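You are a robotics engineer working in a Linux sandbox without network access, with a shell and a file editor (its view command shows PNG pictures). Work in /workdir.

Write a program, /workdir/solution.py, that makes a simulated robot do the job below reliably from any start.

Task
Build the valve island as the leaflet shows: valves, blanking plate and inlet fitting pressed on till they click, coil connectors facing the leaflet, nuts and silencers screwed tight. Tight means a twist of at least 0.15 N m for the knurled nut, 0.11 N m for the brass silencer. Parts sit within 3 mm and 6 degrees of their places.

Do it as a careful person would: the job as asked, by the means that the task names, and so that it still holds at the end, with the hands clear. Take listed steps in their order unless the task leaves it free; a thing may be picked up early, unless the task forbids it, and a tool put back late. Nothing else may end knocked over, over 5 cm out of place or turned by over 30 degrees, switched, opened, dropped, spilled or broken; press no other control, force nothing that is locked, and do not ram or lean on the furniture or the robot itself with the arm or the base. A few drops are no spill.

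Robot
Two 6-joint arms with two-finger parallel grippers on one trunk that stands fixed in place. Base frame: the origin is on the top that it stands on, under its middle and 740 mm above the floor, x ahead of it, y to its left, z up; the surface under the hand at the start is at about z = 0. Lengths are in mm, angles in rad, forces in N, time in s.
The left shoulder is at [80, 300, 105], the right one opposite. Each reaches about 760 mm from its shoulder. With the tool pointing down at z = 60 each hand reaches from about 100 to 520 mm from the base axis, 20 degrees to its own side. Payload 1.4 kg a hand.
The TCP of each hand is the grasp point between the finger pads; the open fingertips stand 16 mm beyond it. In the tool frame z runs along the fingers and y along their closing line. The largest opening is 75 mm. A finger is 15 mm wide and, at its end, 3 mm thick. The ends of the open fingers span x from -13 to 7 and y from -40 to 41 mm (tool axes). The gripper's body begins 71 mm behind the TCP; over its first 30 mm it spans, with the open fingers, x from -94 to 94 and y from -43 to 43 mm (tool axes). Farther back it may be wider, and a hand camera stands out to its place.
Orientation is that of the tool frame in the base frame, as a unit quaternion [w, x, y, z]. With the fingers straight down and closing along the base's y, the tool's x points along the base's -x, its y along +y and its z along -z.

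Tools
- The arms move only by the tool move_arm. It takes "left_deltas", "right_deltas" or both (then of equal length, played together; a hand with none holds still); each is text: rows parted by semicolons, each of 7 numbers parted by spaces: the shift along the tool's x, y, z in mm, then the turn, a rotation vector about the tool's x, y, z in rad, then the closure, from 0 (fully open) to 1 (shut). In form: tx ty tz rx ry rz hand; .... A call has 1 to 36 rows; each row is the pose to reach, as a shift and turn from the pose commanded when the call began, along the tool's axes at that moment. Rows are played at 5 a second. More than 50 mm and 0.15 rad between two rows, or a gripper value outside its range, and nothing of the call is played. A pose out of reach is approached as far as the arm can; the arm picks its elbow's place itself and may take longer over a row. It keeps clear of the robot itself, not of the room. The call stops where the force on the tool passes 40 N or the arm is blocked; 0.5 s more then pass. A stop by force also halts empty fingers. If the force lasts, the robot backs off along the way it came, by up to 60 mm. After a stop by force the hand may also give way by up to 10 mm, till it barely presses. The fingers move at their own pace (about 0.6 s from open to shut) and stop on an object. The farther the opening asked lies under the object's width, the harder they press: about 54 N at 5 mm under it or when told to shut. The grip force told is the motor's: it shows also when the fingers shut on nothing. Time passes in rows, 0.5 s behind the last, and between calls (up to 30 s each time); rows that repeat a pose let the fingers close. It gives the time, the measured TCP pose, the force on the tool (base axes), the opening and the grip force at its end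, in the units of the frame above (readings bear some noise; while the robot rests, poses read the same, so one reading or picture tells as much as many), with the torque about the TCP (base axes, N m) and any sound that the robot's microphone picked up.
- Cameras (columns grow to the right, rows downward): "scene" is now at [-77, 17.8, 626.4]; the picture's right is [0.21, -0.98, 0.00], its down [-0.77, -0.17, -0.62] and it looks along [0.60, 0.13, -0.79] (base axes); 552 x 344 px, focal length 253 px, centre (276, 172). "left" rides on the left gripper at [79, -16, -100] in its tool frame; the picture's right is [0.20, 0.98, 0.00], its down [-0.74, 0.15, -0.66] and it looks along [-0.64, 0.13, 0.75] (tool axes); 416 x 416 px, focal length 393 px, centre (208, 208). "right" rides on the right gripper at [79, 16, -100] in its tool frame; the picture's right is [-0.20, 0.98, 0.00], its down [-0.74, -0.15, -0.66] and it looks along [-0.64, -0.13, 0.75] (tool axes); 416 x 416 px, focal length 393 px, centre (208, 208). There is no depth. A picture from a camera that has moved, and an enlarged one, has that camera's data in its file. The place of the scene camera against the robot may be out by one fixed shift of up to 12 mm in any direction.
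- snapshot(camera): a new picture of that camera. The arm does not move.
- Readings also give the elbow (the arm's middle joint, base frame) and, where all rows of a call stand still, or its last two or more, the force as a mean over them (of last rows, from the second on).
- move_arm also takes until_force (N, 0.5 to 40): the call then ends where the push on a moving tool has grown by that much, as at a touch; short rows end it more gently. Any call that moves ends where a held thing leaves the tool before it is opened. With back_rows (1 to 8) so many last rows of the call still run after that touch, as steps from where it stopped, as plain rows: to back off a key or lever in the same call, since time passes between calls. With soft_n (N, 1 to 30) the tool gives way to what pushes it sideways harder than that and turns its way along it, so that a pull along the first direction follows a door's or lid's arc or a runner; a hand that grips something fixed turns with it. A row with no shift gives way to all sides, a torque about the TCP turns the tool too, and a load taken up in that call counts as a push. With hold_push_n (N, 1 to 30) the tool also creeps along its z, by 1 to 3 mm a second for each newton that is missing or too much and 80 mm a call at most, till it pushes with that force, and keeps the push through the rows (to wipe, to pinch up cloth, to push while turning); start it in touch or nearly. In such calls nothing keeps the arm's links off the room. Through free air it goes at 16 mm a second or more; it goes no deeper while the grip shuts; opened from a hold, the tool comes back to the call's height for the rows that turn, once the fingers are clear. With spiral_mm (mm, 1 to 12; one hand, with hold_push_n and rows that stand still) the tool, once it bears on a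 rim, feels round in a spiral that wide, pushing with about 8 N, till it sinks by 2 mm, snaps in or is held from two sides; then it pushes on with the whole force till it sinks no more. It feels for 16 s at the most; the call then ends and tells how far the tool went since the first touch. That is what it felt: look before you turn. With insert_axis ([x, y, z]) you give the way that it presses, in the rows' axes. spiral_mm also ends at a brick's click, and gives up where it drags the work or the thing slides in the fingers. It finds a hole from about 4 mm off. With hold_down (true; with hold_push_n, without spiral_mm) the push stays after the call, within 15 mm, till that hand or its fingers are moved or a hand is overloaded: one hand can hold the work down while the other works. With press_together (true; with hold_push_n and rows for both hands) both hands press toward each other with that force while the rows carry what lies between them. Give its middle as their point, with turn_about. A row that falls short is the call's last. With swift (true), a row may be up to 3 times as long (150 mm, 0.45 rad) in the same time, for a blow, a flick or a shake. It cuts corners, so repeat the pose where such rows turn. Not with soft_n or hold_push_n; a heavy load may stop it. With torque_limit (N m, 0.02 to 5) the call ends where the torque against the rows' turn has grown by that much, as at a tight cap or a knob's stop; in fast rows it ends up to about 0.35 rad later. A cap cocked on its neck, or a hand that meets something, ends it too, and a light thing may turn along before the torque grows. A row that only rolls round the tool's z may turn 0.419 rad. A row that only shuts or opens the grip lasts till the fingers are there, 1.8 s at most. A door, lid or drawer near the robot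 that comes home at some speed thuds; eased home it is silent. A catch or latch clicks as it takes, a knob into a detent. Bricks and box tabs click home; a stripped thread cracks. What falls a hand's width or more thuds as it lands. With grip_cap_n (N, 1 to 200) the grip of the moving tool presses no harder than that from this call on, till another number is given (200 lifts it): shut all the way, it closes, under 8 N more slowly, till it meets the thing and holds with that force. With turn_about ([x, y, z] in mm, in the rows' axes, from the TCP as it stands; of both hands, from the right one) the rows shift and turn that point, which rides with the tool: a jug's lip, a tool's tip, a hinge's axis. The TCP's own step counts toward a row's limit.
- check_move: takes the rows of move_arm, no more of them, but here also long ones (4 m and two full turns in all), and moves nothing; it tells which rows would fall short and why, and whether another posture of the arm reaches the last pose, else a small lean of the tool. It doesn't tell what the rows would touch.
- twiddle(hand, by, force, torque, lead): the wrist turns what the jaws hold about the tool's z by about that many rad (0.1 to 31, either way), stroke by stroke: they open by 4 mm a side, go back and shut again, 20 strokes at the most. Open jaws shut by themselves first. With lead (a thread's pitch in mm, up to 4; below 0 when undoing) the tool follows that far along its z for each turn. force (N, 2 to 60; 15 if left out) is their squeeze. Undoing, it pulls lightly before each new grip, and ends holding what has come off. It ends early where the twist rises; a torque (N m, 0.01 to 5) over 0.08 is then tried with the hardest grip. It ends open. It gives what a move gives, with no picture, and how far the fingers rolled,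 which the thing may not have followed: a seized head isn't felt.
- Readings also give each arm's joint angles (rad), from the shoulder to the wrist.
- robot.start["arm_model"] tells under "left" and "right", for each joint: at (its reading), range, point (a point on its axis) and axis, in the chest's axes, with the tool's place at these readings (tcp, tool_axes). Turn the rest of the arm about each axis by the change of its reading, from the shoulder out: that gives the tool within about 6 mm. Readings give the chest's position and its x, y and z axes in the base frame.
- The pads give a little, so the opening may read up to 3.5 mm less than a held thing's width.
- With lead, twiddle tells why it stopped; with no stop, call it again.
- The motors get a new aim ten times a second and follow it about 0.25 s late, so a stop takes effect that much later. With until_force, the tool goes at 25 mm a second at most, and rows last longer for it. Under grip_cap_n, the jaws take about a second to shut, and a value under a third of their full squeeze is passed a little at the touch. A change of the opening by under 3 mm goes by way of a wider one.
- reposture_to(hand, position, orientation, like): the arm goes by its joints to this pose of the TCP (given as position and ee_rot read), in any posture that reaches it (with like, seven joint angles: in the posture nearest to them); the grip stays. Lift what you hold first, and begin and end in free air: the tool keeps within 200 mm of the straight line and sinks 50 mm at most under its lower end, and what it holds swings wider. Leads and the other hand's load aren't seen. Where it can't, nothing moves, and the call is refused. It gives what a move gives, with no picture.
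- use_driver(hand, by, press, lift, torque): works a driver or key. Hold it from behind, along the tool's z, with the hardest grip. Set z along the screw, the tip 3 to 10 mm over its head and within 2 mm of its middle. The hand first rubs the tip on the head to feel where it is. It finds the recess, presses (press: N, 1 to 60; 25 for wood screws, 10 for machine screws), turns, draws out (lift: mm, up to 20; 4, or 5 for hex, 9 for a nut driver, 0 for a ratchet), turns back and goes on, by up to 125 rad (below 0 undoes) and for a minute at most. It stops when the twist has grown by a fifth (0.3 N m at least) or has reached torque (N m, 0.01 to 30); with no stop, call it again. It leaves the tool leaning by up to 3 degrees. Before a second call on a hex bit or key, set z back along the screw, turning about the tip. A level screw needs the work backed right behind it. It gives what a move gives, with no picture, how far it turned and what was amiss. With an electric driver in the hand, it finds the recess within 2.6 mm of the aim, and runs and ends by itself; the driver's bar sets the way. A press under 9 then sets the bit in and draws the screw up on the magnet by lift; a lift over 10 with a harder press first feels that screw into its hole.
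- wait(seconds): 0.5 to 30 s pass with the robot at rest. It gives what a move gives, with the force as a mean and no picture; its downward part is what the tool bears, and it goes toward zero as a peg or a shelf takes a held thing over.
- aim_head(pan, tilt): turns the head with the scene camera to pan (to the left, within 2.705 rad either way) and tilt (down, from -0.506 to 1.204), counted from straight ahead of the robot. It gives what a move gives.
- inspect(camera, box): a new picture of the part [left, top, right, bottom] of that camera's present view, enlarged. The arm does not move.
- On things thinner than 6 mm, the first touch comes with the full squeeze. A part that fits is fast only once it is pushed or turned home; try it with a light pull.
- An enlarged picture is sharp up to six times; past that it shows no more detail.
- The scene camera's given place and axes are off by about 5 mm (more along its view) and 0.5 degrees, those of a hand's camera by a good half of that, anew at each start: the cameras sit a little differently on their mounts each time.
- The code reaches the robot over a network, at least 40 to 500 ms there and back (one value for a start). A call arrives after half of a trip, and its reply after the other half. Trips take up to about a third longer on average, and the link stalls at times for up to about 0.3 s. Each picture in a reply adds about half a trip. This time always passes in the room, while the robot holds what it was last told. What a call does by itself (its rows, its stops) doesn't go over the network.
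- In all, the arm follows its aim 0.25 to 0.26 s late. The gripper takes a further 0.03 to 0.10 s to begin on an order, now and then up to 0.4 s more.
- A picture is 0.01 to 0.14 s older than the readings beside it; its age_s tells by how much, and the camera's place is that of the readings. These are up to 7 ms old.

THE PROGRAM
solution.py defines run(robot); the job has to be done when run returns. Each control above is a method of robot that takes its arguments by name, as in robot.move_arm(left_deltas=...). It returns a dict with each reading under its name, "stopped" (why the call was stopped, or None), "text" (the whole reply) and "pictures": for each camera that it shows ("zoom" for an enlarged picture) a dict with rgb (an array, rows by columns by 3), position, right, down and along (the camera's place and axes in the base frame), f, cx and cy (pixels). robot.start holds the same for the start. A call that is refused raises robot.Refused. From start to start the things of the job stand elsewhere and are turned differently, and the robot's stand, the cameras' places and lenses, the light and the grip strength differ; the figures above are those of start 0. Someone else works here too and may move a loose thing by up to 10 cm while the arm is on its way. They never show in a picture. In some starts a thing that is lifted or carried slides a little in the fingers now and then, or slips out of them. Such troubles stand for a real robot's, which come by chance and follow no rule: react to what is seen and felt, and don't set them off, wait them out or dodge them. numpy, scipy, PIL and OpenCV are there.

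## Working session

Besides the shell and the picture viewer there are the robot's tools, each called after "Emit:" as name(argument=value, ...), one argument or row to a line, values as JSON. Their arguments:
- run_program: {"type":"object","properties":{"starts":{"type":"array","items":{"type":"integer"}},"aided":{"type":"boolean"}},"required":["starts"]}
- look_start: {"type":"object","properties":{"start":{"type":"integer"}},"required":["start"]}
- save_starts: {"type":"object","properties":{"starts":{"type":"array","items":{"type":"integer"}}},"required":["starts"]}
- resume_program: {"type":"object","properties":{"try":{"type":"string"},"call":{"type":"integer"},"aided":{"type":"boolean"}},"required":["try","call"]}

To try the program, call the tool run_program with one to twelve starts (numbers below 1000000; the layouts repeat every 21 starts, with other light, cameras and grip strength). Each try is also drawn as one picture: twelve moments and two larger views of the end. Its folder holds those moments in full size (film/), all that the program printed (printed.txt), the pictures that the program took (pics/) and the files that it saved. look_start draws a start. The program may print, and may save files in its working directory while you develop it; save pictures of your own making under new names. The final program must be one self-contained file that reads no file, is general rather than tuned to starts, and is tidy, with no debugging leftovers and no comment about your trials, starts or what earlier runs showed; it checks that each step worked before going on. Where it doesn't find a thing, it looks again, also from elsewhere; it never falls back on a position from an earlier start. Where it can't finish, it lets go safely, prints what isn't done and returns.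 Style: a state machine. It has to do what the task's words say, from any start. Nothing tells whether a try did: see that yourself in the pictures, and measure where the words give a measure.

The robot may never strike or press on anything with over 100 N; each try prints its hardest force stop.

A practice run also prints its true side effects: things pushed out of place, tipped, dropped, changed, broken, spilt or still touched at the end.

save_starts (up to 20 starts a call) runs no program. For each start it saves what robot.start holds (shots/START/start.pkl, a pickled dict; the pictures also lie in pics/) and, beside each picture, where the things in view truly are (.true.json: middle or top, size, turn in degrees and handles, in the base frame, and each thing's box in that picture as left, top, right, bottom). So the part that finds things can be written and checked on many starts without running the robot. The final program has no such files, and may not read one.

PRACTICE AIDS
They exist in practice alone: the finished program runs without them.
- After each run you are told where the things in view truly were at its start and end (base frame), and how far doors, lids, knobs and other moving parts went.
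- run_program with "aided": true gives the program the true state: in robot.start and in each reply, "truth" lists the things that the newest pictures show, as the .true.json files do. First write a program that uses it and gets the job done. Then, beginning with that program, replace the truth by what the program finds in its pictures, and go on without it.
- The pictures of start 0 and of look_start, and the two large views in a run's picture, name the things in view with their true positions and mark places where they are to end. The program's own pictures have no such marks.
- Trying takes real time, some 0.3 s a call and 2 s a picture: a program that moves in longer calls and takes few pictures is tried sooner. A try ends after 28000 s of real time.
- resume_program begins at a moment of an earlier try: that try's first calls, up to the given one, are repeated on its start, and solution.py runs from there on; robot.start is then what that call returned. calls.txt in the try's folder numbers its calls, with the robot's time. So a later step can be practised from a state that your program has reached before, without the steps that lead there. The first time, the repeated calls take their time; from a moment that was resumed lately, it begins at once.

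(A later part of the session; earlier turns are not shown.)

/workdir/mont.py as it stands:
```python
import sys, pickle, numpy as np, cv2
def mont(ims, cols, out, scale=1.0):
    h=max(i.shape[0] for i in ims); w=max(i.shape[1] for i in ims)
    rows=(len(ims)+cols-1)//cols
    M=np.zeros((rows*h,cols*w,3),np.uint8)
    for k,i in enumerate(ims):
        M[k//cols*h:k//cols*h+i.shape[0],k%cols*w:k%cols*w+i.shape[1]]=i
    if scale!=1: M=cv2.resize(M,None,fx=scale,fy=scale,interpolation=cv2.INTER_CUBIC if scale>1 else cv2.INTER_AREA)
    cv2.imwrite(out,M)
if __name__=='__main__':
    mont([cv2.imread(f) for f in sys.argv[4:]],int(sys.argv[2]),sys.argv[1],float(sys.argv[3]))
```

```bash
cd /workdir; ls runs; cat runs/005*/log.txt; grep -h '##' runs/00[678]*/log.txt
```

```text
002_start1
003_start0
004_start0
005_start0
005_start1
005_start2
005_start3
## in 4.11s [] 168.2605996131897
time_s: 4.6
left_position: [299.4, 294.3, 115.6]
left_ee_rot: [-0.012, -0.001, 1.0, -0.006]
left_ft_force: [1.4, 1.2, 0.2]
left_moment: [0.0, 0.05, 0.02]
left_gripper_width: 75.0
left_grasp_force: 0.1
left_joint angles: [0.012, 0.066, 0.0, 1.799, 1.3, 1.559, 0.016]
left_elbow: [98.0, 300.1, 368.0]
left joints allow a turn about the tool's z of: [2.094, -2.094]
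head pan, tilt: [0.211, 0.906]
## wait 6.28s [] 174.53954768180847
time_s: 15.3
left_position: [299.0, 294.3, 115.4]
left_ee_rot: [-0.013, -0.002, 1.0, -0.006]
left_ft_force: [1.6, -1.1, -0.2]
left_mean force: [1.78, -0.09, 0.76]
left_moment: [0.02, 0.03, 0.0]
left_gripper_width: 75.0
left_grasp_force: 0.0
left_joint angles: [0.012, 0.065, 0.0, 1.801, 1.3, 1.559, 0.016]
left_elbow: [97.0, 300.0, 368.0]
head pan, tilt: [0.211, 0.906]
## snap 1.22s ['left'] 175.75827360153198
taken
## snap 0.94s ['left'] 176.69879603385925
taken
## check 0.52s [] 177.21968007087708
left hand would fall short: row 1, 2, 3, 4 (row 1: the arm would meet the robot's body; short by 25.0 mm and 0.0 rad; no clear posture reaches the last pose from here)
## head 1.03s [] 178.24777388572693
time_s: 17.6
left_position: [298.8, 294.3, 115.4]
left_ee_rot: [-0.013, -0.002, 1.0, -0.006]
left_ft_force: [1.2, -0.2, 0.4]
left_moment: [-0.02, 0.01, 0.01]
left_gripper_width: 75.0
left_grasp_force: 0.1
left_joint angles: [0.012, 0.065, 0.0, 1.803, 1.3, 1.559, 0.016]
left_elbow: [97.0, 300.0, 368.0]
head pan, tilt: [0.6, 0.799]
## head 1.28s [] 179.52653288841248
time_s: 19.5
left_position: [298.8, 294.4, 115.4]
left_ee_rot: [-0.013, -0.002, 1.0, -0.006]
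left_ft_force: [2.2, -0.2, 0.1]
left_moment: [-0.02, 0.03, 0.03]
left_gripper_width: 75.0
left_grasp_force: 0.0
left_joint angles: [0.012, 0.065, 0.0, 1.803, 1.3, 1.559, 0.016]
left_elbow: [97.0, 300.0, 368.0]
head pan, tilt: [-0.449, 0.723]
## insp 0.98s ['zoom'] 180.50368213653564
2.77 times; it has an f, cx and cy of its own
## wait 2.76s [] 186.25989484786987
time_s: 24.0
left_position: [298.6, 294.4, 115.3]
left_ee_rot: [-0.013, -0.002, 1.0, -0.006]
left_ft_force: [1.1, 0.5, 0.1]
left_mean force: [1.28, 0.01, 0.61]
left_moment: [0.0, 0.05, 0.01]
left_gripper_width: 75.0
left_grasp_force: 0.0
left_joint angles: [0.012, 0.065, 0.0, 1.803, 1.3, 1.559, 0.014]
left_elbow: [97.0, 300.0, 368.0]
head pan, tilt: [-0.449, 0.723]
(0.16064453125, 0.0380859375, 0.0107421875)
## in 4.77s [] 167.11664175987244
time_s: 4.6
left_position: [300.0, 295.1, 117.1]
left_ee_rot: [-0.012, -0.002, 1.0, -0.005]
left_ft_force: [2.0, 0.0, 0.9]
left_moment: [0.01, 0.01, 0.02]
left_gripper_width: 74.9
left_grasp_force: 0.0
left_joint angles: [0.012, 0.068, 0.0, 1.792, 1.306, 1.56, 0.014]
left_elbow: [98.2, 300.0, 368.1]
left joints allow a turn about the tool's z of: [2.094, -2.094]
head pan, tilt: [-0.028, 1.087]
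## wait 6.88s [] 173.99462032318115
time_s: 15.2
left_position: [299.4, 295.0, 116.8]
left_ee_rot: [-0.012, -0.002, 1.0, -0.005]
left_ft_force: [1.3, 0.1, 0.2]
left_mean force: [1.79, 0.04, 0.7]
left_moment: [-0.01, 0.0, -0.02]
left_gripper_width: 74.9
left_grasp_force: 0.1
left_joint angles: [0.012, 0.066, 0.0, 1.794, 1.306, 1.56, 0.014]
left_elbow: [96.9, 299.9, 368.0]
head pan, tilt: [-0.028, 1.087]
## snap 0.99s ['left'] 174.9870707988739
taken
## snap 0.57s ['left'] 175.55896067619324
taken
## check 0.41s [] 175.96934247016907
left hand would fall short: row 1, 2, 3, 4 (row 1: the arm would meet the robot's body; short by 23.0 mm and 0.0 rad; no clear posture reaches the last pose from here)
## head 1.19s [] 177.16371488571167
time_s: 17.1
left_position: [299.3, 294.9, 116.9]
left_ee_rot: [-0.012, -0.002, 1.0, -0.005]
left_ft_force: [0.9, -0.2, 0.6]
left_moment: [-0.01, 0.02, -0.02]
left_gripper_width: 74.9
left_grasp_force: 0.1
left_joint angles: [0.012, 0.066, 0.0, 1.794, 1.306, 1.56, 0.014]
left_elbow: [96.9, 299.9, 368.0]
head pan, tilt: [0.6, 0.798]
## head 2.08s [] 179.24227023124695
time_s: 18.9
left_position: [299.2, 294.9, 116.8]
left_ee_rot: [-0.012, -0.002, 1.0, -0.005]
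left_ft_force: [1.5, 0.8, 0.9]
left_moment: [0.0, 0.0, -0.03]
left_gripper_width: 74.9
left_grasp_force: 0.1
left_joint angles: [0.012, 0.065, 0.0, 1.796, 1.306, 1.56, 0.014]
left_elbow: [96.9, 299.9, 368.0]
head pan, tilt: [-0.449, 0.721]
## insp 0.90s ['zoom'] 180.14310479164124
2.77 times; it has an f, cx and cy of its own
## wait 3.14s [] 186.28743433952332
time_s: 23.1
left_position: [299.0, 294.9, 116.7]
left_ee_rot: [-0.012, -0.002, 1.0, -0.005]
left_ft_force: [1.5, -0.4, 0.6]
left_mean force: [1.61, 0.35, 0.72]
left_moment: [0.04, 0.01, -0.04]
left_gripper_width: 74.9
left_grasp_force: 0.1
left_joint angles: [0.012, 0.065, 0.0, 1.796, 1.306, 1.56, 0.014]
left_elbow: [96.9, 299.9, 368.0]
head pan, tilt: [-0.449, 0.721]
(0.16064453125, 0.0380859375, 0.0107421875)
## in 4.05s [] 166.86477208137512
time_s: 4.7
left_position: [210.7, 295.3, 136.9]
left_ee_rot: [-0.001, 0.001, 1.0, -0.005]
left_ft_force: [1.6, 0.2, 0.5]
left_moment: [-0.02, -0.02, -0.03]
left_gripper_width: 75.0
left_grasp_force: 0.1
left_joint angles: [0.016, -0.295, 0.0, 2.028, 1.408, 1.56, 0.014]
left_elbow: [2.9, 301.0, 358.0]
left joints allow a turn about the tool's z of: [2.269, -2.094]
head pan, tilt: [0.007, 1.019]
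## wait 7.54s [] 174.40352964401245
time_s: 15.7
left_position: [209.7, 295.4, 136.5]
left_ee_rot: [-0.002, 0.001, 1.0, -0.005]
left_ft_force: [1.0, 0.2, 1.1]
left_mean force: [1.22, 0.17, 0.74]
left_moment: [0.02, 0.0, 0.01]
left_gripper_width: 75.0
left_grasp_force: 0.0
left_joint angles: [0.016, -0.295, 0.0, 2.032, 1.41, 1.56, 0.014]
left_elbow: [2.9, 301.0, 358.0]
head pan, tilt: [0.007, 1.019]
## snap 1.40s ['left'] 175.8016219139099
taken
## snap 1.01s ['left'] 176.81040573120117
taken
## check 0.87s [] 177.6835174560547
left hand would fall short: row 1, 2, 3, 4 (row 1: the arm would meet the robot's body; short by 82.0 mm and 0.0 rad; no clear posture reaches the last pose from here)
## head 1.43s [] 179.1098771095276
time_s: 19.1
left_position: [209.5, 295.4, 136.3]
left_ee_rot: [-0.002, 0.001, 1.0, -0.005]
left_ft_force: [1.0, -0.1, 0.9]
left_moment: [0.06, 0.0, -0.01]
left_gripper_width: 75.0
left_grasp_force: 0.0
left_joint angles: [0.016, -0.297, 0.0, 2.032, 1.41, 1.56, 0.014]
left_elbow: [2.9, 301.0, 358.0]
head pan, tilt: [0.6, 0.801]
## head 2.57s [] 181.6815207004547
time_s: 21.2
left_position: [209.4, 295.4, 136.3]
left_ee_rot: [-0.003, 0.001, 1.0, -0.005]
left_ft_force: [0.5, -0.1, 0.1]
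left_moment: [-0.02, 0.0, 0.01]
left_gripper_width: 75.0
left_grasp_force: 0.1
left_joint angles: [0.016, -0.297, 0.0, 2.032, 1.41, 1.56, 0.014]
left_elbow: [2.9, 301.0, 358.0]
head pan, tilt: [-0.449, 0.721]
## insp 1.49s ['zoom'] 183.16875338554382
2.77 times; it has an f, cx and cy of its own
## wait 5.06s [] 191.22750520706177
time_s: 26.3
left_position: [209.2, 295.3, 136.0]
left_ee_rot: [-0.003, 0.001, 1.0, -0.005]
left_ft_force: [1.7, -0.3, 0.6]
left_mean force: [1.03, 0.22, 0.3]
left_moment: [0.0, 0.0, 0.0]
left_gripper_width: 75.0
left_grasp_force: 0.0
left_joint angles: [0.016, -0.297, 0.0, 2.033, 1.41, 1.56, 0.014]
left_elbow: [2.9, 301.0, 358.0]
head pan, tilt: [-0.449, 0.721]
(0.1474609375, 0.037109375, 0.01025390625)
## in 3.62s [] 163.86724257469177
time_s: 4.6
left_position: [290.9, 223.3, 115.1]
left_ee_rot: [-0.014, 0.007, 1.0, -0.002]
left_ft_force: [1.8, -0.2, 1.7]
left_moment: [-0.01, 0.02, -0.04]
left_gripper_width: 75.2
left_grasp_force: 0.1
left_joint angles: [0.267, 0.077, 0.0, 1.791, 1.3, 1.56, 0.255]
left_elbow: [99.1, 289.0, 368.1]
left joints allow a turn about the tool's z of: [2.443, -1.745]
head pan, tilt: [-0.518, 1.016]
## wait 7.73s [] 171.59901213645935
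time_s: 15.1
left_position: [290.7, 222.8, 114.3]
left_ee_rot: [-0.014, 0.007, 1.0, -0.002]
left_ft_force: [1.1, -0.2, 1.6]
left_mean force: [2.0, -0.07, 0.66]
left_moment: [0.02, 0.03, -0.02]
left_gripper_width: 75.2
left_grasp_force: 0.1
left_joint angles: [0.271, 0.075, 0.0, 1.794, 1.297, 1.56, 0.257]
left_elbow: [98.0, 288.8, 368.1]
head pan, tilt: [-0.518, 1.016]
## snap 0.96s ['left'] 172.55963969230652
taken
## snap 0.42s ['left'] 172.97904348373413
taken
## check 0.23s [] 173.2066411972046
left hand would fall short: row 4 (row 4: joint 4 at its end (1 is at the shoulder); short by 209.0 mm and 0.0 rad; no clear posture reaches the last pose from here)
## head 1.28s [] 174.49069046974182
time_s: 17.2
left_position: [290.6, 222.8, 114.3]
left_ee_rot: [-0.014, 0.007, 1.0, -0.002]
left_ft_force: [1.8, 0.2, 1.2]
left_moment: [0.01, 0.01, -0.04]
left_gripper_width: 75.2
left_grasp_force: 0.2
left_joint angles: [0.271, 0.075, 0.0, 1.796, 1.297, 1.56, 0.257]
left_elbow: [98.0, 288.8, 368.1]
head pan, tilt: [0.602, 0.801]
## head 1.51s [] 176.00442361831665
time_s: 19.0
left_position: [290.5, 222.8, 114.3]
left_ee_rot: [-0.014, 0.007, 1.0, -0.002]
left_ft_force: [1.6, 0.1, 0.3]
left_moment: [-0.01, 0.02, -0.02]
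left_gripper_width: 75.2
left_grasp_force: 0.0
left_joint angles: [0.271, 0.075, 0.0, 1.796, 1.297, 1.56, 0.257]
left_elbow: [98.0, 288.8, 368.1]
head pan, tilt: [-0.45, 0.721]
## insp 0.91s ['zoom'] 176.9191861152649
2.77 times; it has an f, cx and cy of its own
## wait 3.33s [] 183.25368404388428
time_s: 23.2
left_position: [290.3, 222.7, 114.2]
left_ee_rot: [-0.014, 0.007, 1.0, -0.002]
left_ft_force: [2.4, 0.0, 0.3]
left_mean force: [1.61, -0.14, 0.51]
left_moment: [-0.01, 0.04, -0.02]
left_gripper_width: 75.2
left_grasp_force: 0.0
left_joint angles: [0.271, 0.073, 0.0, 1.796, 1.297, 1.56, 0.257]
left_elbow: [98.0, 288.8, 368.1]
head pan, tilt: [-0.45, 0.721]
(0.08740234375, 0.021484375, 0.00537109375)grep: runs/00[678]*/log.txt: No such file or directory
```

```bash
cd /workdir
cat > lib.py <<'E'
import numpy as np, cv2, time, pickle, os
from scipy.spatial.transform import Rotation as Rot
np.set_printoptions(precision=3,suppress=True,linewidth=200)
def rx(a): c,s=np.cos(a),np.sin(a); return np.array([[1,0,0],[0,c,-s],[0,s,c]])
def ry(a): c,s=np.cos(a),np.sin(a); return np.array([[c,0,s],[0,1,0],[-s,0,c]])
def rz(a): c,s=np.cos(a),np.sin(a); return np.array([[c,-s,0],[s,c,0],[0,0,1]])
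def pose(R=np.eye(3),p=(0,0,0)):
    T=np.eye(4);T[:3,:3]=R;T[:3,3]=p;return T
def inv(T): return pose(T[:3,:3].T,-T[:3,:3].T@T[:3,3])
def rotvec(R): return Rot.from_matrix(R[:3,:3]).as_rotvec()
def rot(v): return Rot.from_rotvec(v).as_matrix()
SG={'left':-1,'right':1}
L1=264.;L2=np.hypot(245,60);B2=np.arctan2(60,245)
def fk(h,q):
    a,q2,q3,q4,s,r=q
    p=q2+q3+q4
    rad=20+L1*np.sin(q2)+L2*np.sin(q2+q3-B2)+74*np.sin(p)
    z=105+L1*np.cos(q2)+L2*np.cos(q2+q3-B2)+74*np.cos(p)
    R=rz(a)@ry(p)@rx(s)@rz(r)
    return pose(R,np.array([60+rad*np.cos(a),-300*SG[h]+rad*np.sin(a),z])+R@[44,0,166.3])
def ik(h,T):
    R=T[:3,:3]; W=T[:3,3]-R@[44,0,166.3]-[60,-300*SG[h],105]
    a=np.arctan2(W[1],W[0]); M=rz(-a)@R
    p=np.arctan2(M[0,2],M[2,2])%(2*np.pi); s=-np.arcsin(M[1,2]); r=np.arctan2(M[1,0],M[1,1])
    u=np.hypot(W[0],W[1])-20-74*np.sin(p); v=W[2]-74*np.cos(p)
    c=(u*u+v*v-L1*L1-L2*L2)/(2*L1*L2)
    if abs(c)>1: return None
    e=np.arccos(c); q2=np.arctan2(u,v)-np.arctan2(L2*np.sin(e),L1+L2*c)
    q=np.array([a,q2,e+B2,p-q2-e-B2,s,r])
    if abs(q[3])>1.536 or abs(r)>2.059 or q[2]>3.05: return None
    return q
def joints(h,r):
    j=r[h+'_joint angles'];g=SG[h]
    return np.array([g*j[0],j[1],j[3],j[4],g*(j[5]-np.pi/2),g*j[6]])
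def tool(h,r):
    w=r[h+'_ee_rot']; return pose(Rot.from_quat([w[1],w[2],w[3],w[0]]).as_matrix(),r[h+'_position'])
def cam(p):
    M=np.array([p['right'],p['down'],p['along']]).T
    u,_,v=np.linalg.svd(M); return pose(u@v,p['position'])
def down(yaw,tilt=0): return rz(yaw)@ry(np.pi-tilt)
class Arm:
    def __init__(s,robot,h):
        s.robot,s.h=robot,h; s.r=robot.start; s.cmd=tool(h,s.r); s.g=0
    def post(s,T):
        q=Rot.from_matrix(T[:3,:3]).as_quat()
        s.r=s.robot.reposture_to(hand=s.h,position=[float(x) for x in T[:3,3]],orientation=[float(q[i]) for i in (3,0,1,2)]); s.cmd=T.copy(); return s.r
    def text(s,Ts,gs=None):
        I=inv(s.cmd)
        return ';'.join(' '.join('%.5f'%x for x in [*(I@T)[:3,3],*rotvec(I@T),s.g if gs is None else gs[i]]) for i,T in enumerate(Ts))
    def play(s,Ts,gs=None,**kw):
        for i in range(0,len(Ts),36):
            s.r=s.robot.move_arm(**{s.h+'_deltas':s.text(Ts[i:i+36],gs)},**kw); s.cmd=Ts[i:i+36][-1].copy()
        return s.r
    def line(s,T,step=30,astep=.12,hold=0,**kw):
        D=inv(s.cmd)@T; v=rotvec(D)
        n=max(1,int(np.ceil(max(np.linalg.norm(D[:3,3])/step,np.linalg.norm(v)/astep))))
        return s.play([s.cmd@pose(rot(v*i/n),D[:3,3]*i/n) for i in range(1,n+1)]+[T]*hold,**kw)
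    def goj(s,T):
        a,b=ik(s.h,s.cmd),ik(s.h,T)
        assert b is not None
        for n in range(1,99):
            Ts=[fk(s.h,a+(b-a)*i/n) for i in range(n+1)]
            if all(np.linalg.norm((inv(A)@B)[:3,3])<42 and np.linalg.norm(rotvec(inv(A)@B))<.14 for A,B in zip(Ts,Ts[1:])): break
        return s.play(Ts[1:])
    @property
    def T(s): return tool(s.h,s.r)
    @property
    def q(s): return joints(s.h,s.r)
_F=[]
def log(*a):
    if not _F: _F.append(open('log.txt','w'))
    print(*a,file=_F[0],flush=True)
def extra(r): return ' | '.join(l for l in r['text'].split('\n') if not l.startswith(('right_','left_','chest','head','time_s')) and 'joints allow' not in l)
E
cat > solution.py <<'E'
import sys; sys.path.insert(0,'/workdir')
from lib import *
def run(robot):
    A=Arm(robot,'right')
    t=time.time(); r=A.post(pose(down(0),(380,-295,140))); log(time.time()-t,r['time_s'],extra(r),A.T[:3,3],A.q-ik('right',A.cmd))
    robot.aim_head(pan=-0.45,tilt=0.55)
    p=robot.snapshot(camera='scene')['pictures']['scene']; C=cam(p)
    W=np.array([400,-250,330.]); d=W-C[:3,3]; d/=np.linalg.norm(d)
    z=np.array([0.3,0.6,-.3]); z-=d*(z@d); z/=np.linalg.norm(z)
    out=[]
    for k,g in ((0,0),(1,0),(1,.7),(2,0),(3,0),(3,.7)):
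        R=np.array([d,np.cross(z,d),z]).T@rz(k*np.pi/2)
        T=pose(R,W+R@[44,0,80])
        log(k,ik('right',T),T[:3,3])
        if ik('right',T) is None: continue
        A.g=g; A.goj(T); A.play([T]*3)
        c=inv(C)@np.r_[W,1]; u=p['cx']+p['f']*c[0]/c[2]; v=p['cy']+p['f']*c[1]/c[2]
        pz=robot.inspect(camera='scene',box=[int(u-80),int(v-50),int(u+80),int(v+50)])['pictures']['zoom']
        out.append((A.T,A.r['right_gripper_width'],pz))
    pickle.dump(out,open('g.pkl','wb'))
E
python3 - <<'E'
from lib import *
d=pickle.load(open('shots/0/start.pkl','rb'))
for h in SG: print(inv(tool(h,d))@fk(h,joints(h,d)), ik(h,tool(h,d))-joints(h,d)); print(inv(tool(h,d))@cam(d['pictures'][h]))
d=pickle.load(open('shots/5/start.pkl','rb'))
for h in SG: print(inv(tool(h,d))@cam(d['pictures'][h]))
E
```

```text
[[ 1.     0.001  0.001  0.034]
 [-0.001  1.     0.    -0.027]
 [-0.001 -0.     1.     0.033]
 [ 0.     0.     0.     1.   ]] [ 0.    -0.     0.    -0.     0.     0.001]
[[   0.204   -0.738   -0.643   79.145]
 [   0.979    0.154    0.134  -16.357]
 [   0.      -0.657    0.754 -100.568]
 [   0.       0.       0.       1.   ]]
[[ 1.     0.003  0.     0.321]
 [-0.003  1.    -0.002 -0.237]
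 [-0.     0.002  1.    -0.223]
 [ 0.     0.     0.     1.   ]] [-0.001  0.     0.    -0.001 -0.002  0.002]
[[  -0.201   -0.739   -0.643   78.728]
 [   0.98    -0.15    -0.133   15.876]
 [   0.002   -0.657    0.754 -100.093]
 [   0.       0.       0.       1.   ]]
[[   0.204   -0.739   -0.642   77.992]
 [   0.979    0.155    0.133  -16.728]
 [   0.001   -0.656    0.755 -100.92 ]
 [   0.       0.       0.       1.   ]]
[[  -0.203   -0.739   -0.642   78.422]
 [   0.979   -0.153   -0.133   16.647]
 [   0.001   -0.656    0.755 -100.137]
 [   0.       0.       0.       1.   ]]
```

Emit:
run_program(
  starts=[6],
)

```text
start 6: the program ran to its end; ended at 17 s after 12 calls; force stops 0; side effects: none; picture: runs/006_start6/film.png
truly, at the start (base frame, mm): solenoid coil middle [69.0, -83.0, 14.0], turned 122.0 degrees; solenoid coil middle [142.0, 270.0, 14.0], turned 179.0 degrees; solenoid coil middle [378.0, 174.0, 14.0], turned -83.0 degrees; solenoid coil middle [111.0, 23.0, 14.0], turned -155.0 degrees; blue valve middle [312.0, 624.0, 33.0], turned 37.0 degrees; knurled nut middle [484.0, -42.0, 8.0], turned 42.0 degrees; red valve middle [53.0, 493.0, 33.0], turned -28.0 degrees; green valve middle [217.0, 684.0, 33.0], turned -125.0 degrees; knurled nut middle [415.0, -29.0, 8.0], turned 21.0 degrees; yellow valve middle [319.0, 756.0, 33.0], turned -56.0 degrees; knurled nut middle [199.0, 262.0, 8.0], turned -92.0 degrees; brass silencer middle [441.0, 285.0, 22.0], turned 176.0 degrees; blue inlet fitting middle [196.0, 183.0, 9.0], turned 140.0 degrees; blanking plate middle [416.0, 717.0, 8.0], turned 136.0 degrees; leaflet middle [589.0, 395.0, 133.0], turned -93.0 degrees
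truly, at the end (base frame, mm): solenoid coil middle [378.0, 174.0, 14.0], turned -83.0 degrees; knurled nut middle [484.0, -42.0, 8.0], turned 42.0 degrees; knurled nut middle [415.0, -29.0, 8.0], turned 21.0 degrees; brass silencer middle [447.0, 476.0, 22.0], turned -124.0 degrees; brass silencer middle [441.0, 285.0, 22.0], turned 176.0 degrees; leaflet middle [589.0, 395.0, 133.0], turned -93.0 degrees
```

```bash
cd /workdir; cat runs/006_start6/log.txt; python3 mont.py tmp/a.png 2 1.5 runs/006_start6/pics/*zoom*.png; python3 - <<'E'
import json
for s in range(20):
    for t in json.load(open(f'shots/{s}/pics/000_scene.true.json'))['things']:
        if t['tilt']!=0 or t['foot_top_z'][0]!=0: print(s,t)
E
```

```text
0.9562482833862305 0.9  [ 384.6 -295.   138.1] [-0.004  0.015 -0.014 -0.005 -0.011 -0.016]
0 None [ 451.087 -189.939  283.969]
1 [-0.096  0.098  1.5    1.118 -1.262 -0.525] [ 390.771 -179.271  273.007]
1 [-0.096  0.098  1.5    1.118 -1.262 -0.525] [ 390.771 -179.271  273.007]
2 [-0.096  0.098  1.5    1.118 -1.262  1.046] [ 383.455 -160.228  331.794]
3 None [ 443.771 -170.896  342.756]
3 None [ 443.771 -170.896  342.756]
6 {'name': 'blue inlet fitting', 'centre': [196.0, 183.0, 9.0], 'size': [18.0, 20.0, 40.0], 'yaw': 140.0, 'tilt': 90, 'foot_top_z': [-5.0, 22.0], 'box': [271, 194, 279, 206]}
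11 {'name': 'brass silencer', 'centre': [420.0, 152.0, 9.0], 'size': [18.0, 21.0, 43.0], 'yaw': -64.0, 'tilt': 93, 'foot_top_z': [-1.0, 19.0], 'box': [260, 153, 272, 159]}
14 {'name': 'brass silencer', 'centre': [335.0, 357.0, 9.0], 'size': [18.0, 21.0, 43.0], 'yaw': 43.0, 'tilt': 93, 'foot_top_z': [-1.0, 19.0], 'box': [235, 181, 242, 192]}
```

View /workdir/tmp/a.png

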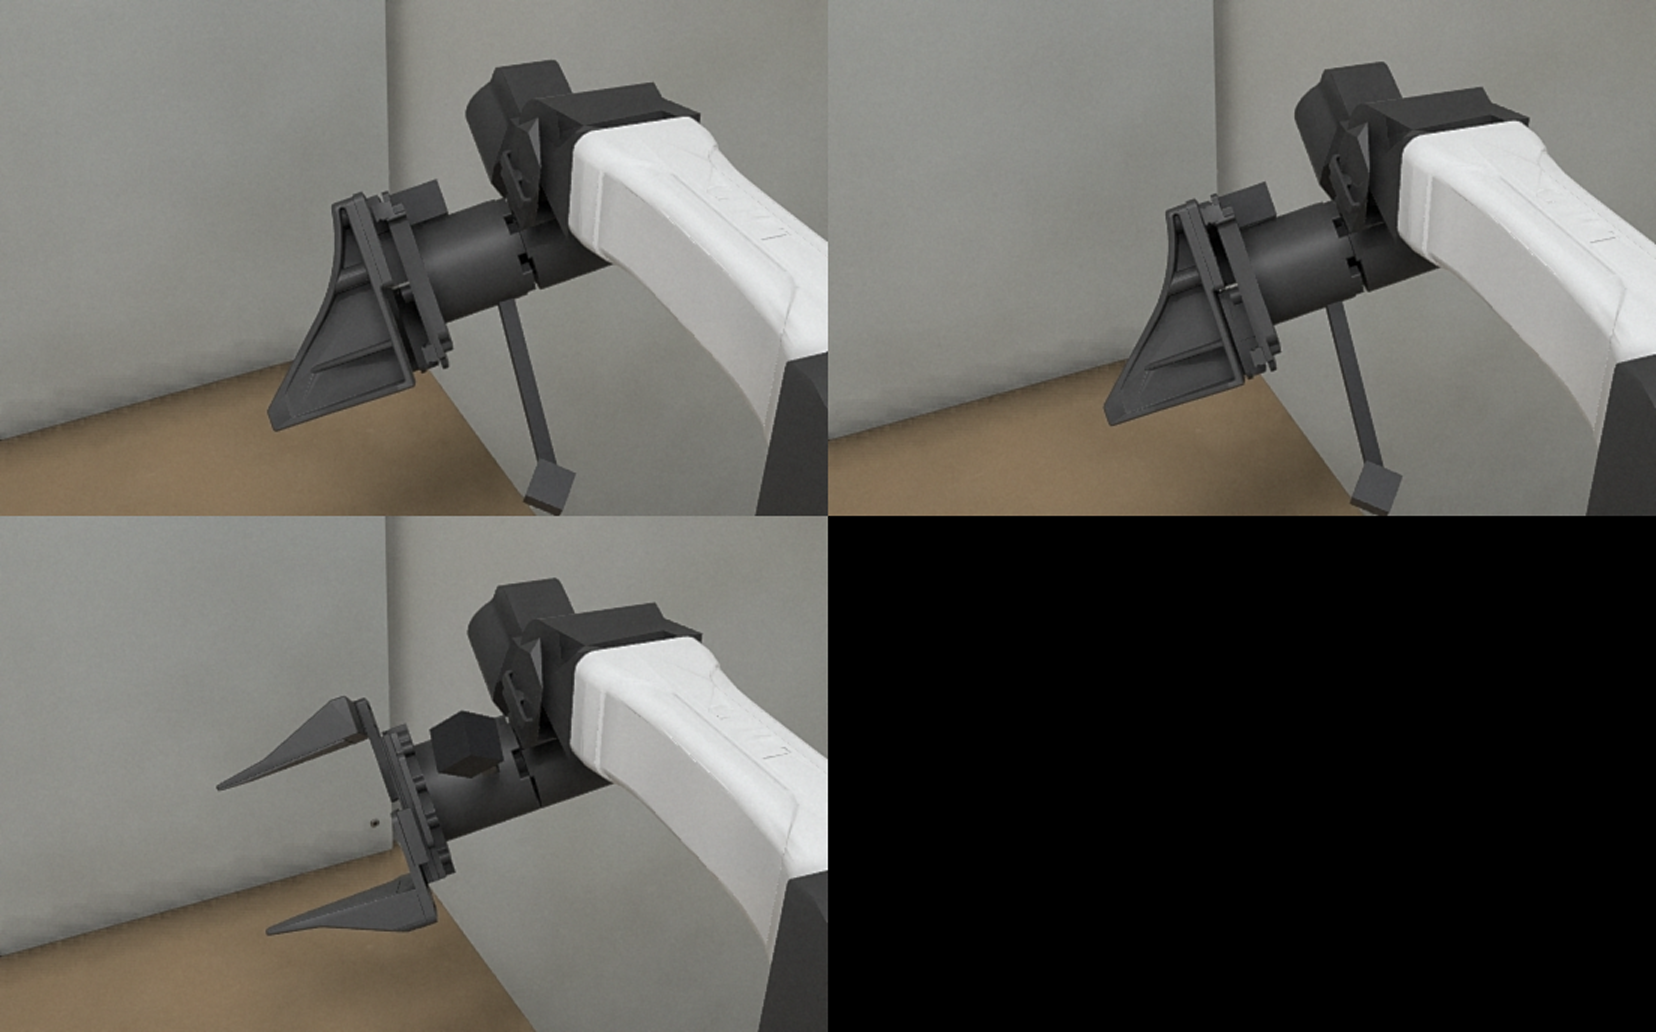

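```bash
cd /workdir; cat > rect.py <<'E'
from lib import *
def rectify(p,T,ax,ay,off,xr,yr,k,grid=10,C=None,lab=2):
    """image of plane spanned by frame axes ax, ay of T at third coordinate off; k px/mm"""
    xs=xr[0]+(np.arange(int((xr[1]-xr[0])*k))+.5)/k; ys=yr[0]+(np.arange(int((yr[1]-yr[0])*k))+.5)/k
    X,Y=np.meshgrid(xs,ys); P=np.full(X.shape+(3,),float(off)); P[...,ax]=X; P[...,ay]=Y
    M=inv(cam(p) if C is None else C)@T; Q=P@M[:3,:3].T+M[:3,3]
    u=p['cx']+p['f']*Q[...,0]/Q[...,2]-.5; v=p['cy']+p['f']*Q[...,1]/Q[...,2]-.5
    im=cv2.remap(np.ascontiguousarray(p['rgb'][...,::-1]),u.astype('f4'),v.astype('f4'),cv2.INTER_CUBIC)
    if grid:
        o=im.copy()
        for x in range(int(np.ceil(xr[0]/grid))*grid,int(xr[1]),grid):
            c=int((x-xr[0])*k); cv2.line(o,(c,0),(c,9999),(0,0,255) if x==0 else (0,255,255),1)
        for y in range(int(np.ceil(yr[0]/grid))*grid,int(yr[1]),grid):
            c=int((y-yr[0])*k); cv2.line(o,(0,c),(9999,c),(0,0,255) if y==0 else (0,255,255),1)
        im=cv2.addWeighted(im,.75,o,.25,0)
        for x in range(int(np.ceil(xr[0]/grid/lab))*grid*lab,int(xr[1]),grid*lab): cv2.putText(im,str(x),(int((x-xr[0])*k),12),0,.4,(0,0,255),1)
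        for y in range(int(np.ceil(yr[0]/grid/lab))*grid*lab,int(yr[1]),grid*lab): cv2.putText(im,str(y),(0,int((y-yr[0])*k)),0,.4,(0,0,255),1)
    return im
E
python3 - <<'E'
from rect import *
from mont import mont
o=pickle.load(open('runs/006_start6/g.pkl','rb'))
print(o[1][1], inv(o[0][0])@cam(o[0][2]))
a=rectify(o[1][2],o[1][0],0,2,-15,(-130,120),(-230,40),3.5)
b=rectify(o[2][2],o[2][0],1,2,0,(-90,90),(-230,40),3.5)
cv2.imwrite('tmp/a.png',np.hstack([a,b]))
E
```

```text
22.8 [[  0.364   0.931  -0.036 -31.71 ]
 [  0.011  -0.043  -0.999 609.99 ]
 [ -0.931   0.363  -0.026 -88.811]
 [  0.      0.      0.      1.   ]]
```

View /workdir/tmp/a.png

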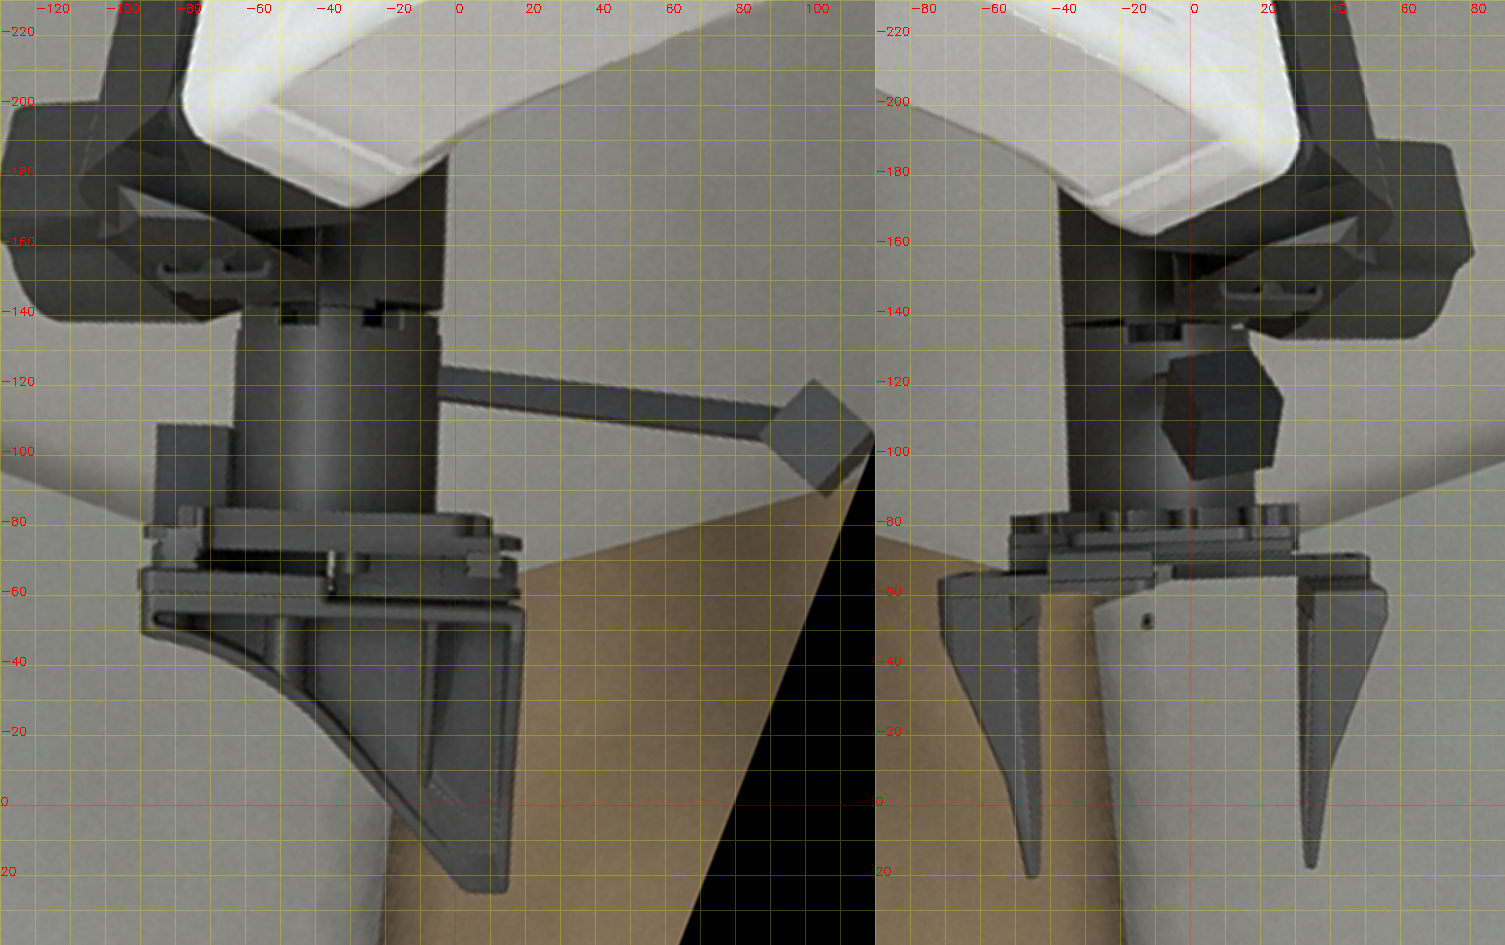

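View /workdir/tmp/b.png

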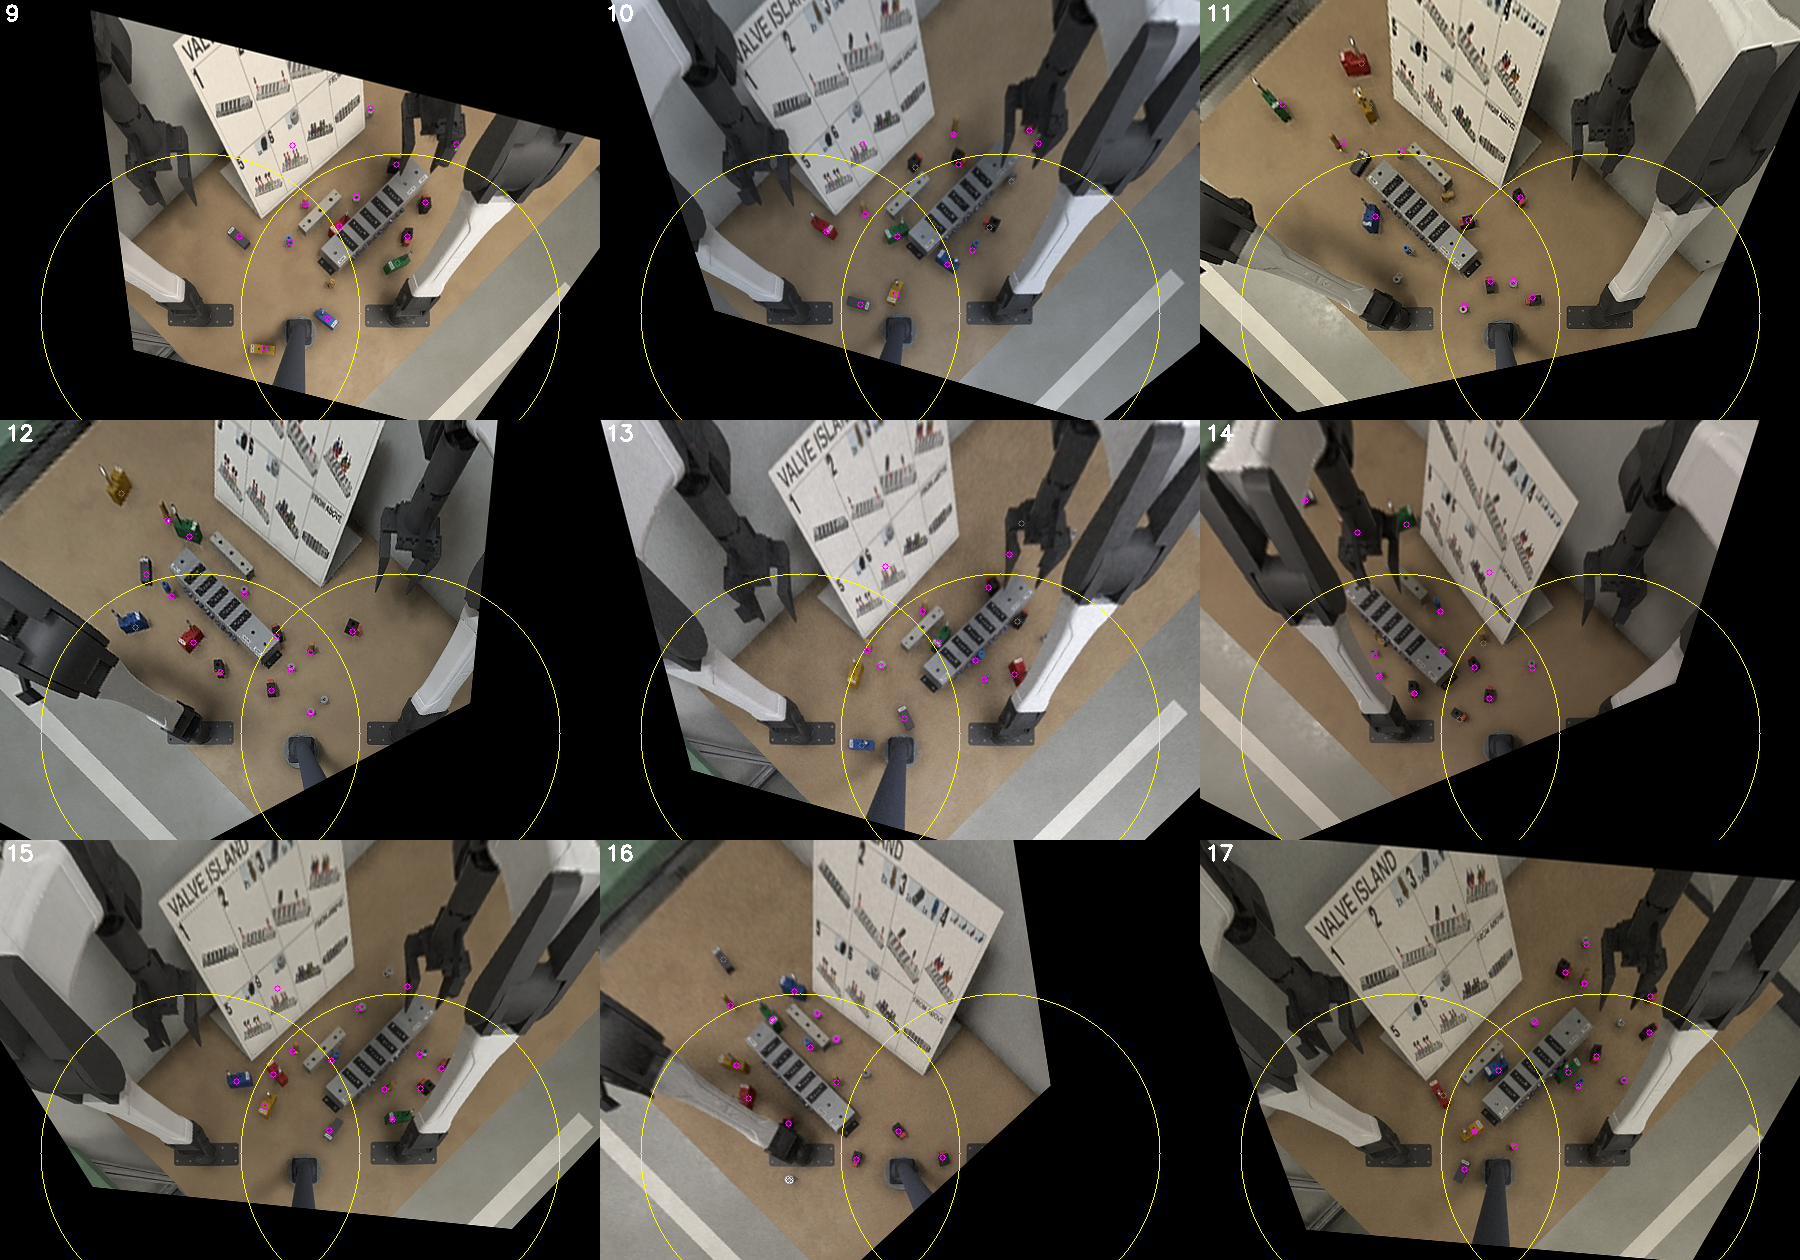

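Emit:
save_starts(
  starts=[21,27,42],
)

```text
shots/21: start.pkl, pics/000_scene.true.json, pics/000_right.true.json, pics/000_left.true.json
shots/27: start.pkl, pics/000_scene.true.json, pics/000_right.true.json, pics/000_left.true.json
shots/42: start.pkl, pics/000_scene.true.json, pics/000_right.true.json, pics/000_left.true.json
```

```bash
cd /workdir; python3 - <<'E'
import json,pickle
for s in (0,21,42,6,27):
    d=pickle.load(open(f'shots/{s}/start.pkl','rb'))
    print(s,d['left_position'],d['pictures']['scene']['f'],[(t['name'][-4:],*map(int,t['centre']),int(t['yaw'])) for t in json.load(open(f'shots/{s}/pics/000_scene.true.json'))['things']][2:14:2])
E
python3 mont.py tmp/a.png 3 1 shots/{0,21,42,6,27}/pics/000_scene.png
```

```text
0 [397.5, 294.5, 114.5] 252.9 [('coil', 249, 15, 14, -122), ('alve', 457, 496, 33, 158), ('alve', 610, 320, 33, -50), ('alve', 540, 251, 33, -62), ('alve', 763, 345, 33, -39), ('ncer', 598, 156, 22, -117)]
21 [397.6, 294.3, 114.4] 251.1 [('coil', 249, 15, 14, -122), ('alve', 457, 496, 33, 158), ('alve', 610, 320, 33, -50), ('alve', 540, 251, 33, -62), ('alve', 763, 345, 33, -39), ('ncer', 598, 156, 22, -117)]
42 [397.3, 294.4, 114.4] 261.5 [('coil', 249, 15, 14, -122), ('alve', 457, 496, 33, 158), ('alve', 610, 320, 33, -50), ('alve', 540, 251, 33, -62), ('alve', 763, 345, 33, -39), ('ncer', 598, 156, 22, -117)]
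6 [395.7, 294.0, 122.2] 209.2 [('coil', 378, 174, 14, -83), ('alve', 312, 624, 33, 37), ('alve', 53, 493, 33, -28), (' nut', 415, -29, 8, 21), (' nut', 199, 262, 8, -92), ('ting', 196, 183, 9, 140)]
27 [395.7, 294.0, 122.3] 211.8 [('coil', 378, 174, 14, -83), ('alve', 312, 624, 33, 37), ('alve', 53, 493, 33, -28), (' nut', 415, -29, 8, 21), (' nut', 199, 262, 8, -92), ('ting', 196, 183, 9, 140)]
```

View /workdir/tmp/a.png

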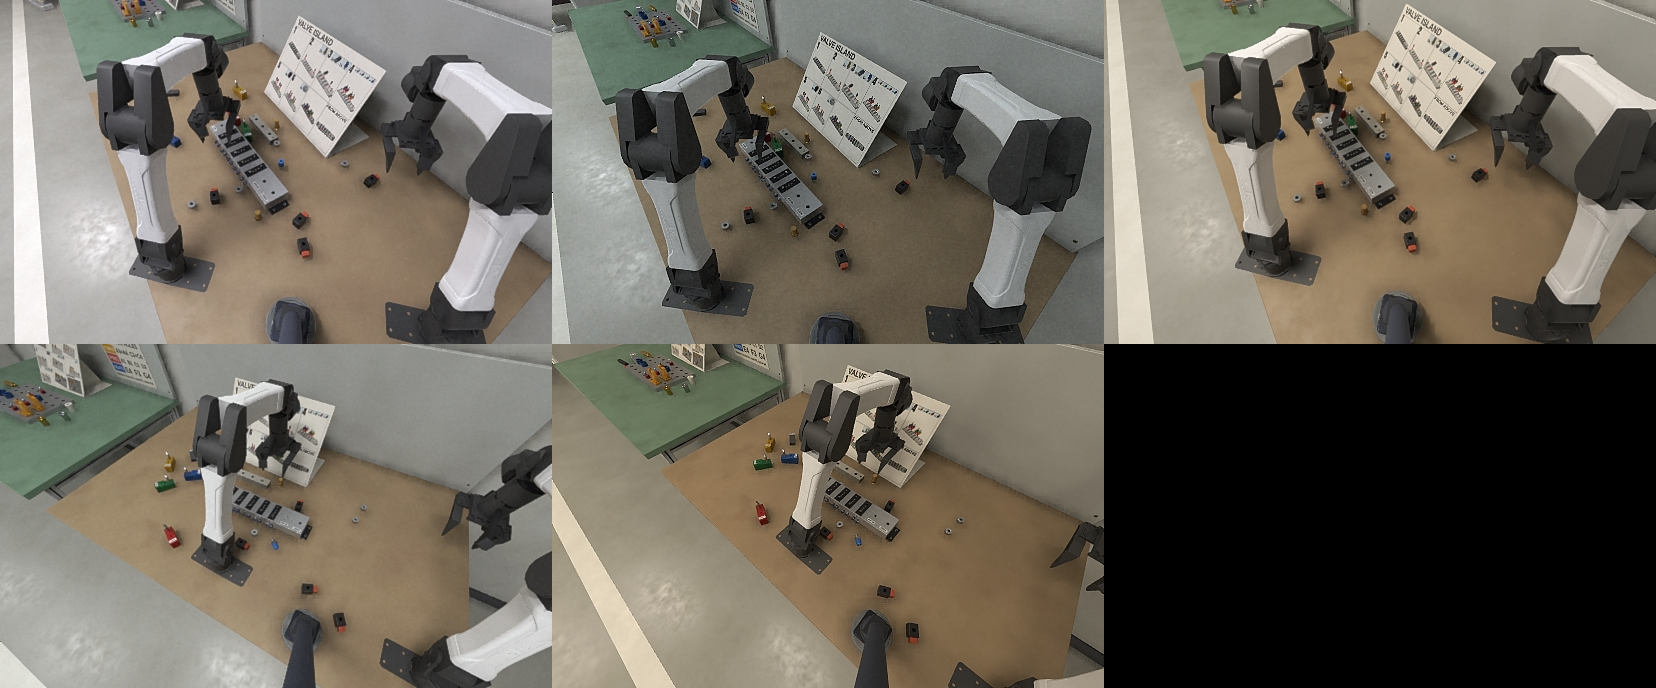

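```bash
cd /workdir; cat > solution.py <<'E'
import sys; sys.path.insert(0,'/workdir')
from lib import *
def proj(p,X):
    c=inv(cam(p))@np.r_[X,1]; return p['cx']+p['f']*c[0]/c[2], p['cy']+p['f']*c[1]/c[2], c[2]
def run(robot):
    A=Arm(robot,'left'); out=[]
    truth=robot.start['truth']
    A.post(pose(down(1.1),(190,560,140)))
    robot.aim_head(pan=0.45,tilt=0.85)
    p=robot.snapshot(camera='scene')['pictures']['scene']
    u,v,_=proj(p,(440,220,30))
    out.append(('man',None,robot.inspect(camera='scene',box=[int(u-90),int(v-56),int(u+90),int(v+56)])['pictures']['zoom']))
    for X in ((340,130,30),(440,220,30),(540,320,30),(600,210,20)):
        u,v,_=proj(p,X)
        out.append(('man',None,robot.inspect(camera='scene',box=[int(u-46),int(v-28),int(u+46),int(v+28)])['pictures']['zoom']))
    for i,(P,yaw,tilt) in enumerate([((360,450,125),.5,0),((440,330,125),.8,.15),((420,230,125),.8,0),((420,230,125),-.8,0.1),((340,150,125),-.5,0),((330,170,125),-2.2,0),((260,40,120),-.9,0),((300,60,130),-.8,.6),((380,380,130),.2,.6)]):
        A.goj(pose(down(yaw,tilt),P)); A.play([A.cmd]*2)
        p=robot.snapshot(camera='left')['pictures']['left']; out.append(('full',A.r,p))
        for t in truth:
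            if t['name']=='leaflet': continue
            u,v,z=proj(p,t['centre']); h=int(np.clip(p['f']*(max(t['size'])*.6+18)/z,35,200))
            if z>0 and z<420 and 20<u<396 and 20<v<(330 if 110<u<290 else 170):
                u,v=int(np.clip(u,h,416-h)),int(np.clip(v,h,416-h))
                out.append((t,A.r,robot.inspect(camera='left',box=[u-h,v-h,u+h,v+h])['pictures']['zoom']))
        if i in (1,2,3,4,5):
            for b in ([0,0,208,208],[208,0,416,208],[104,150,312,358]):
                out.append(('man',A.r,robot.inspect(camera='left',box=b)['pictures']['zoom']))
    pickle.dump(out,open('g.pkl','wb'))
E
```

```text
(no output)
```

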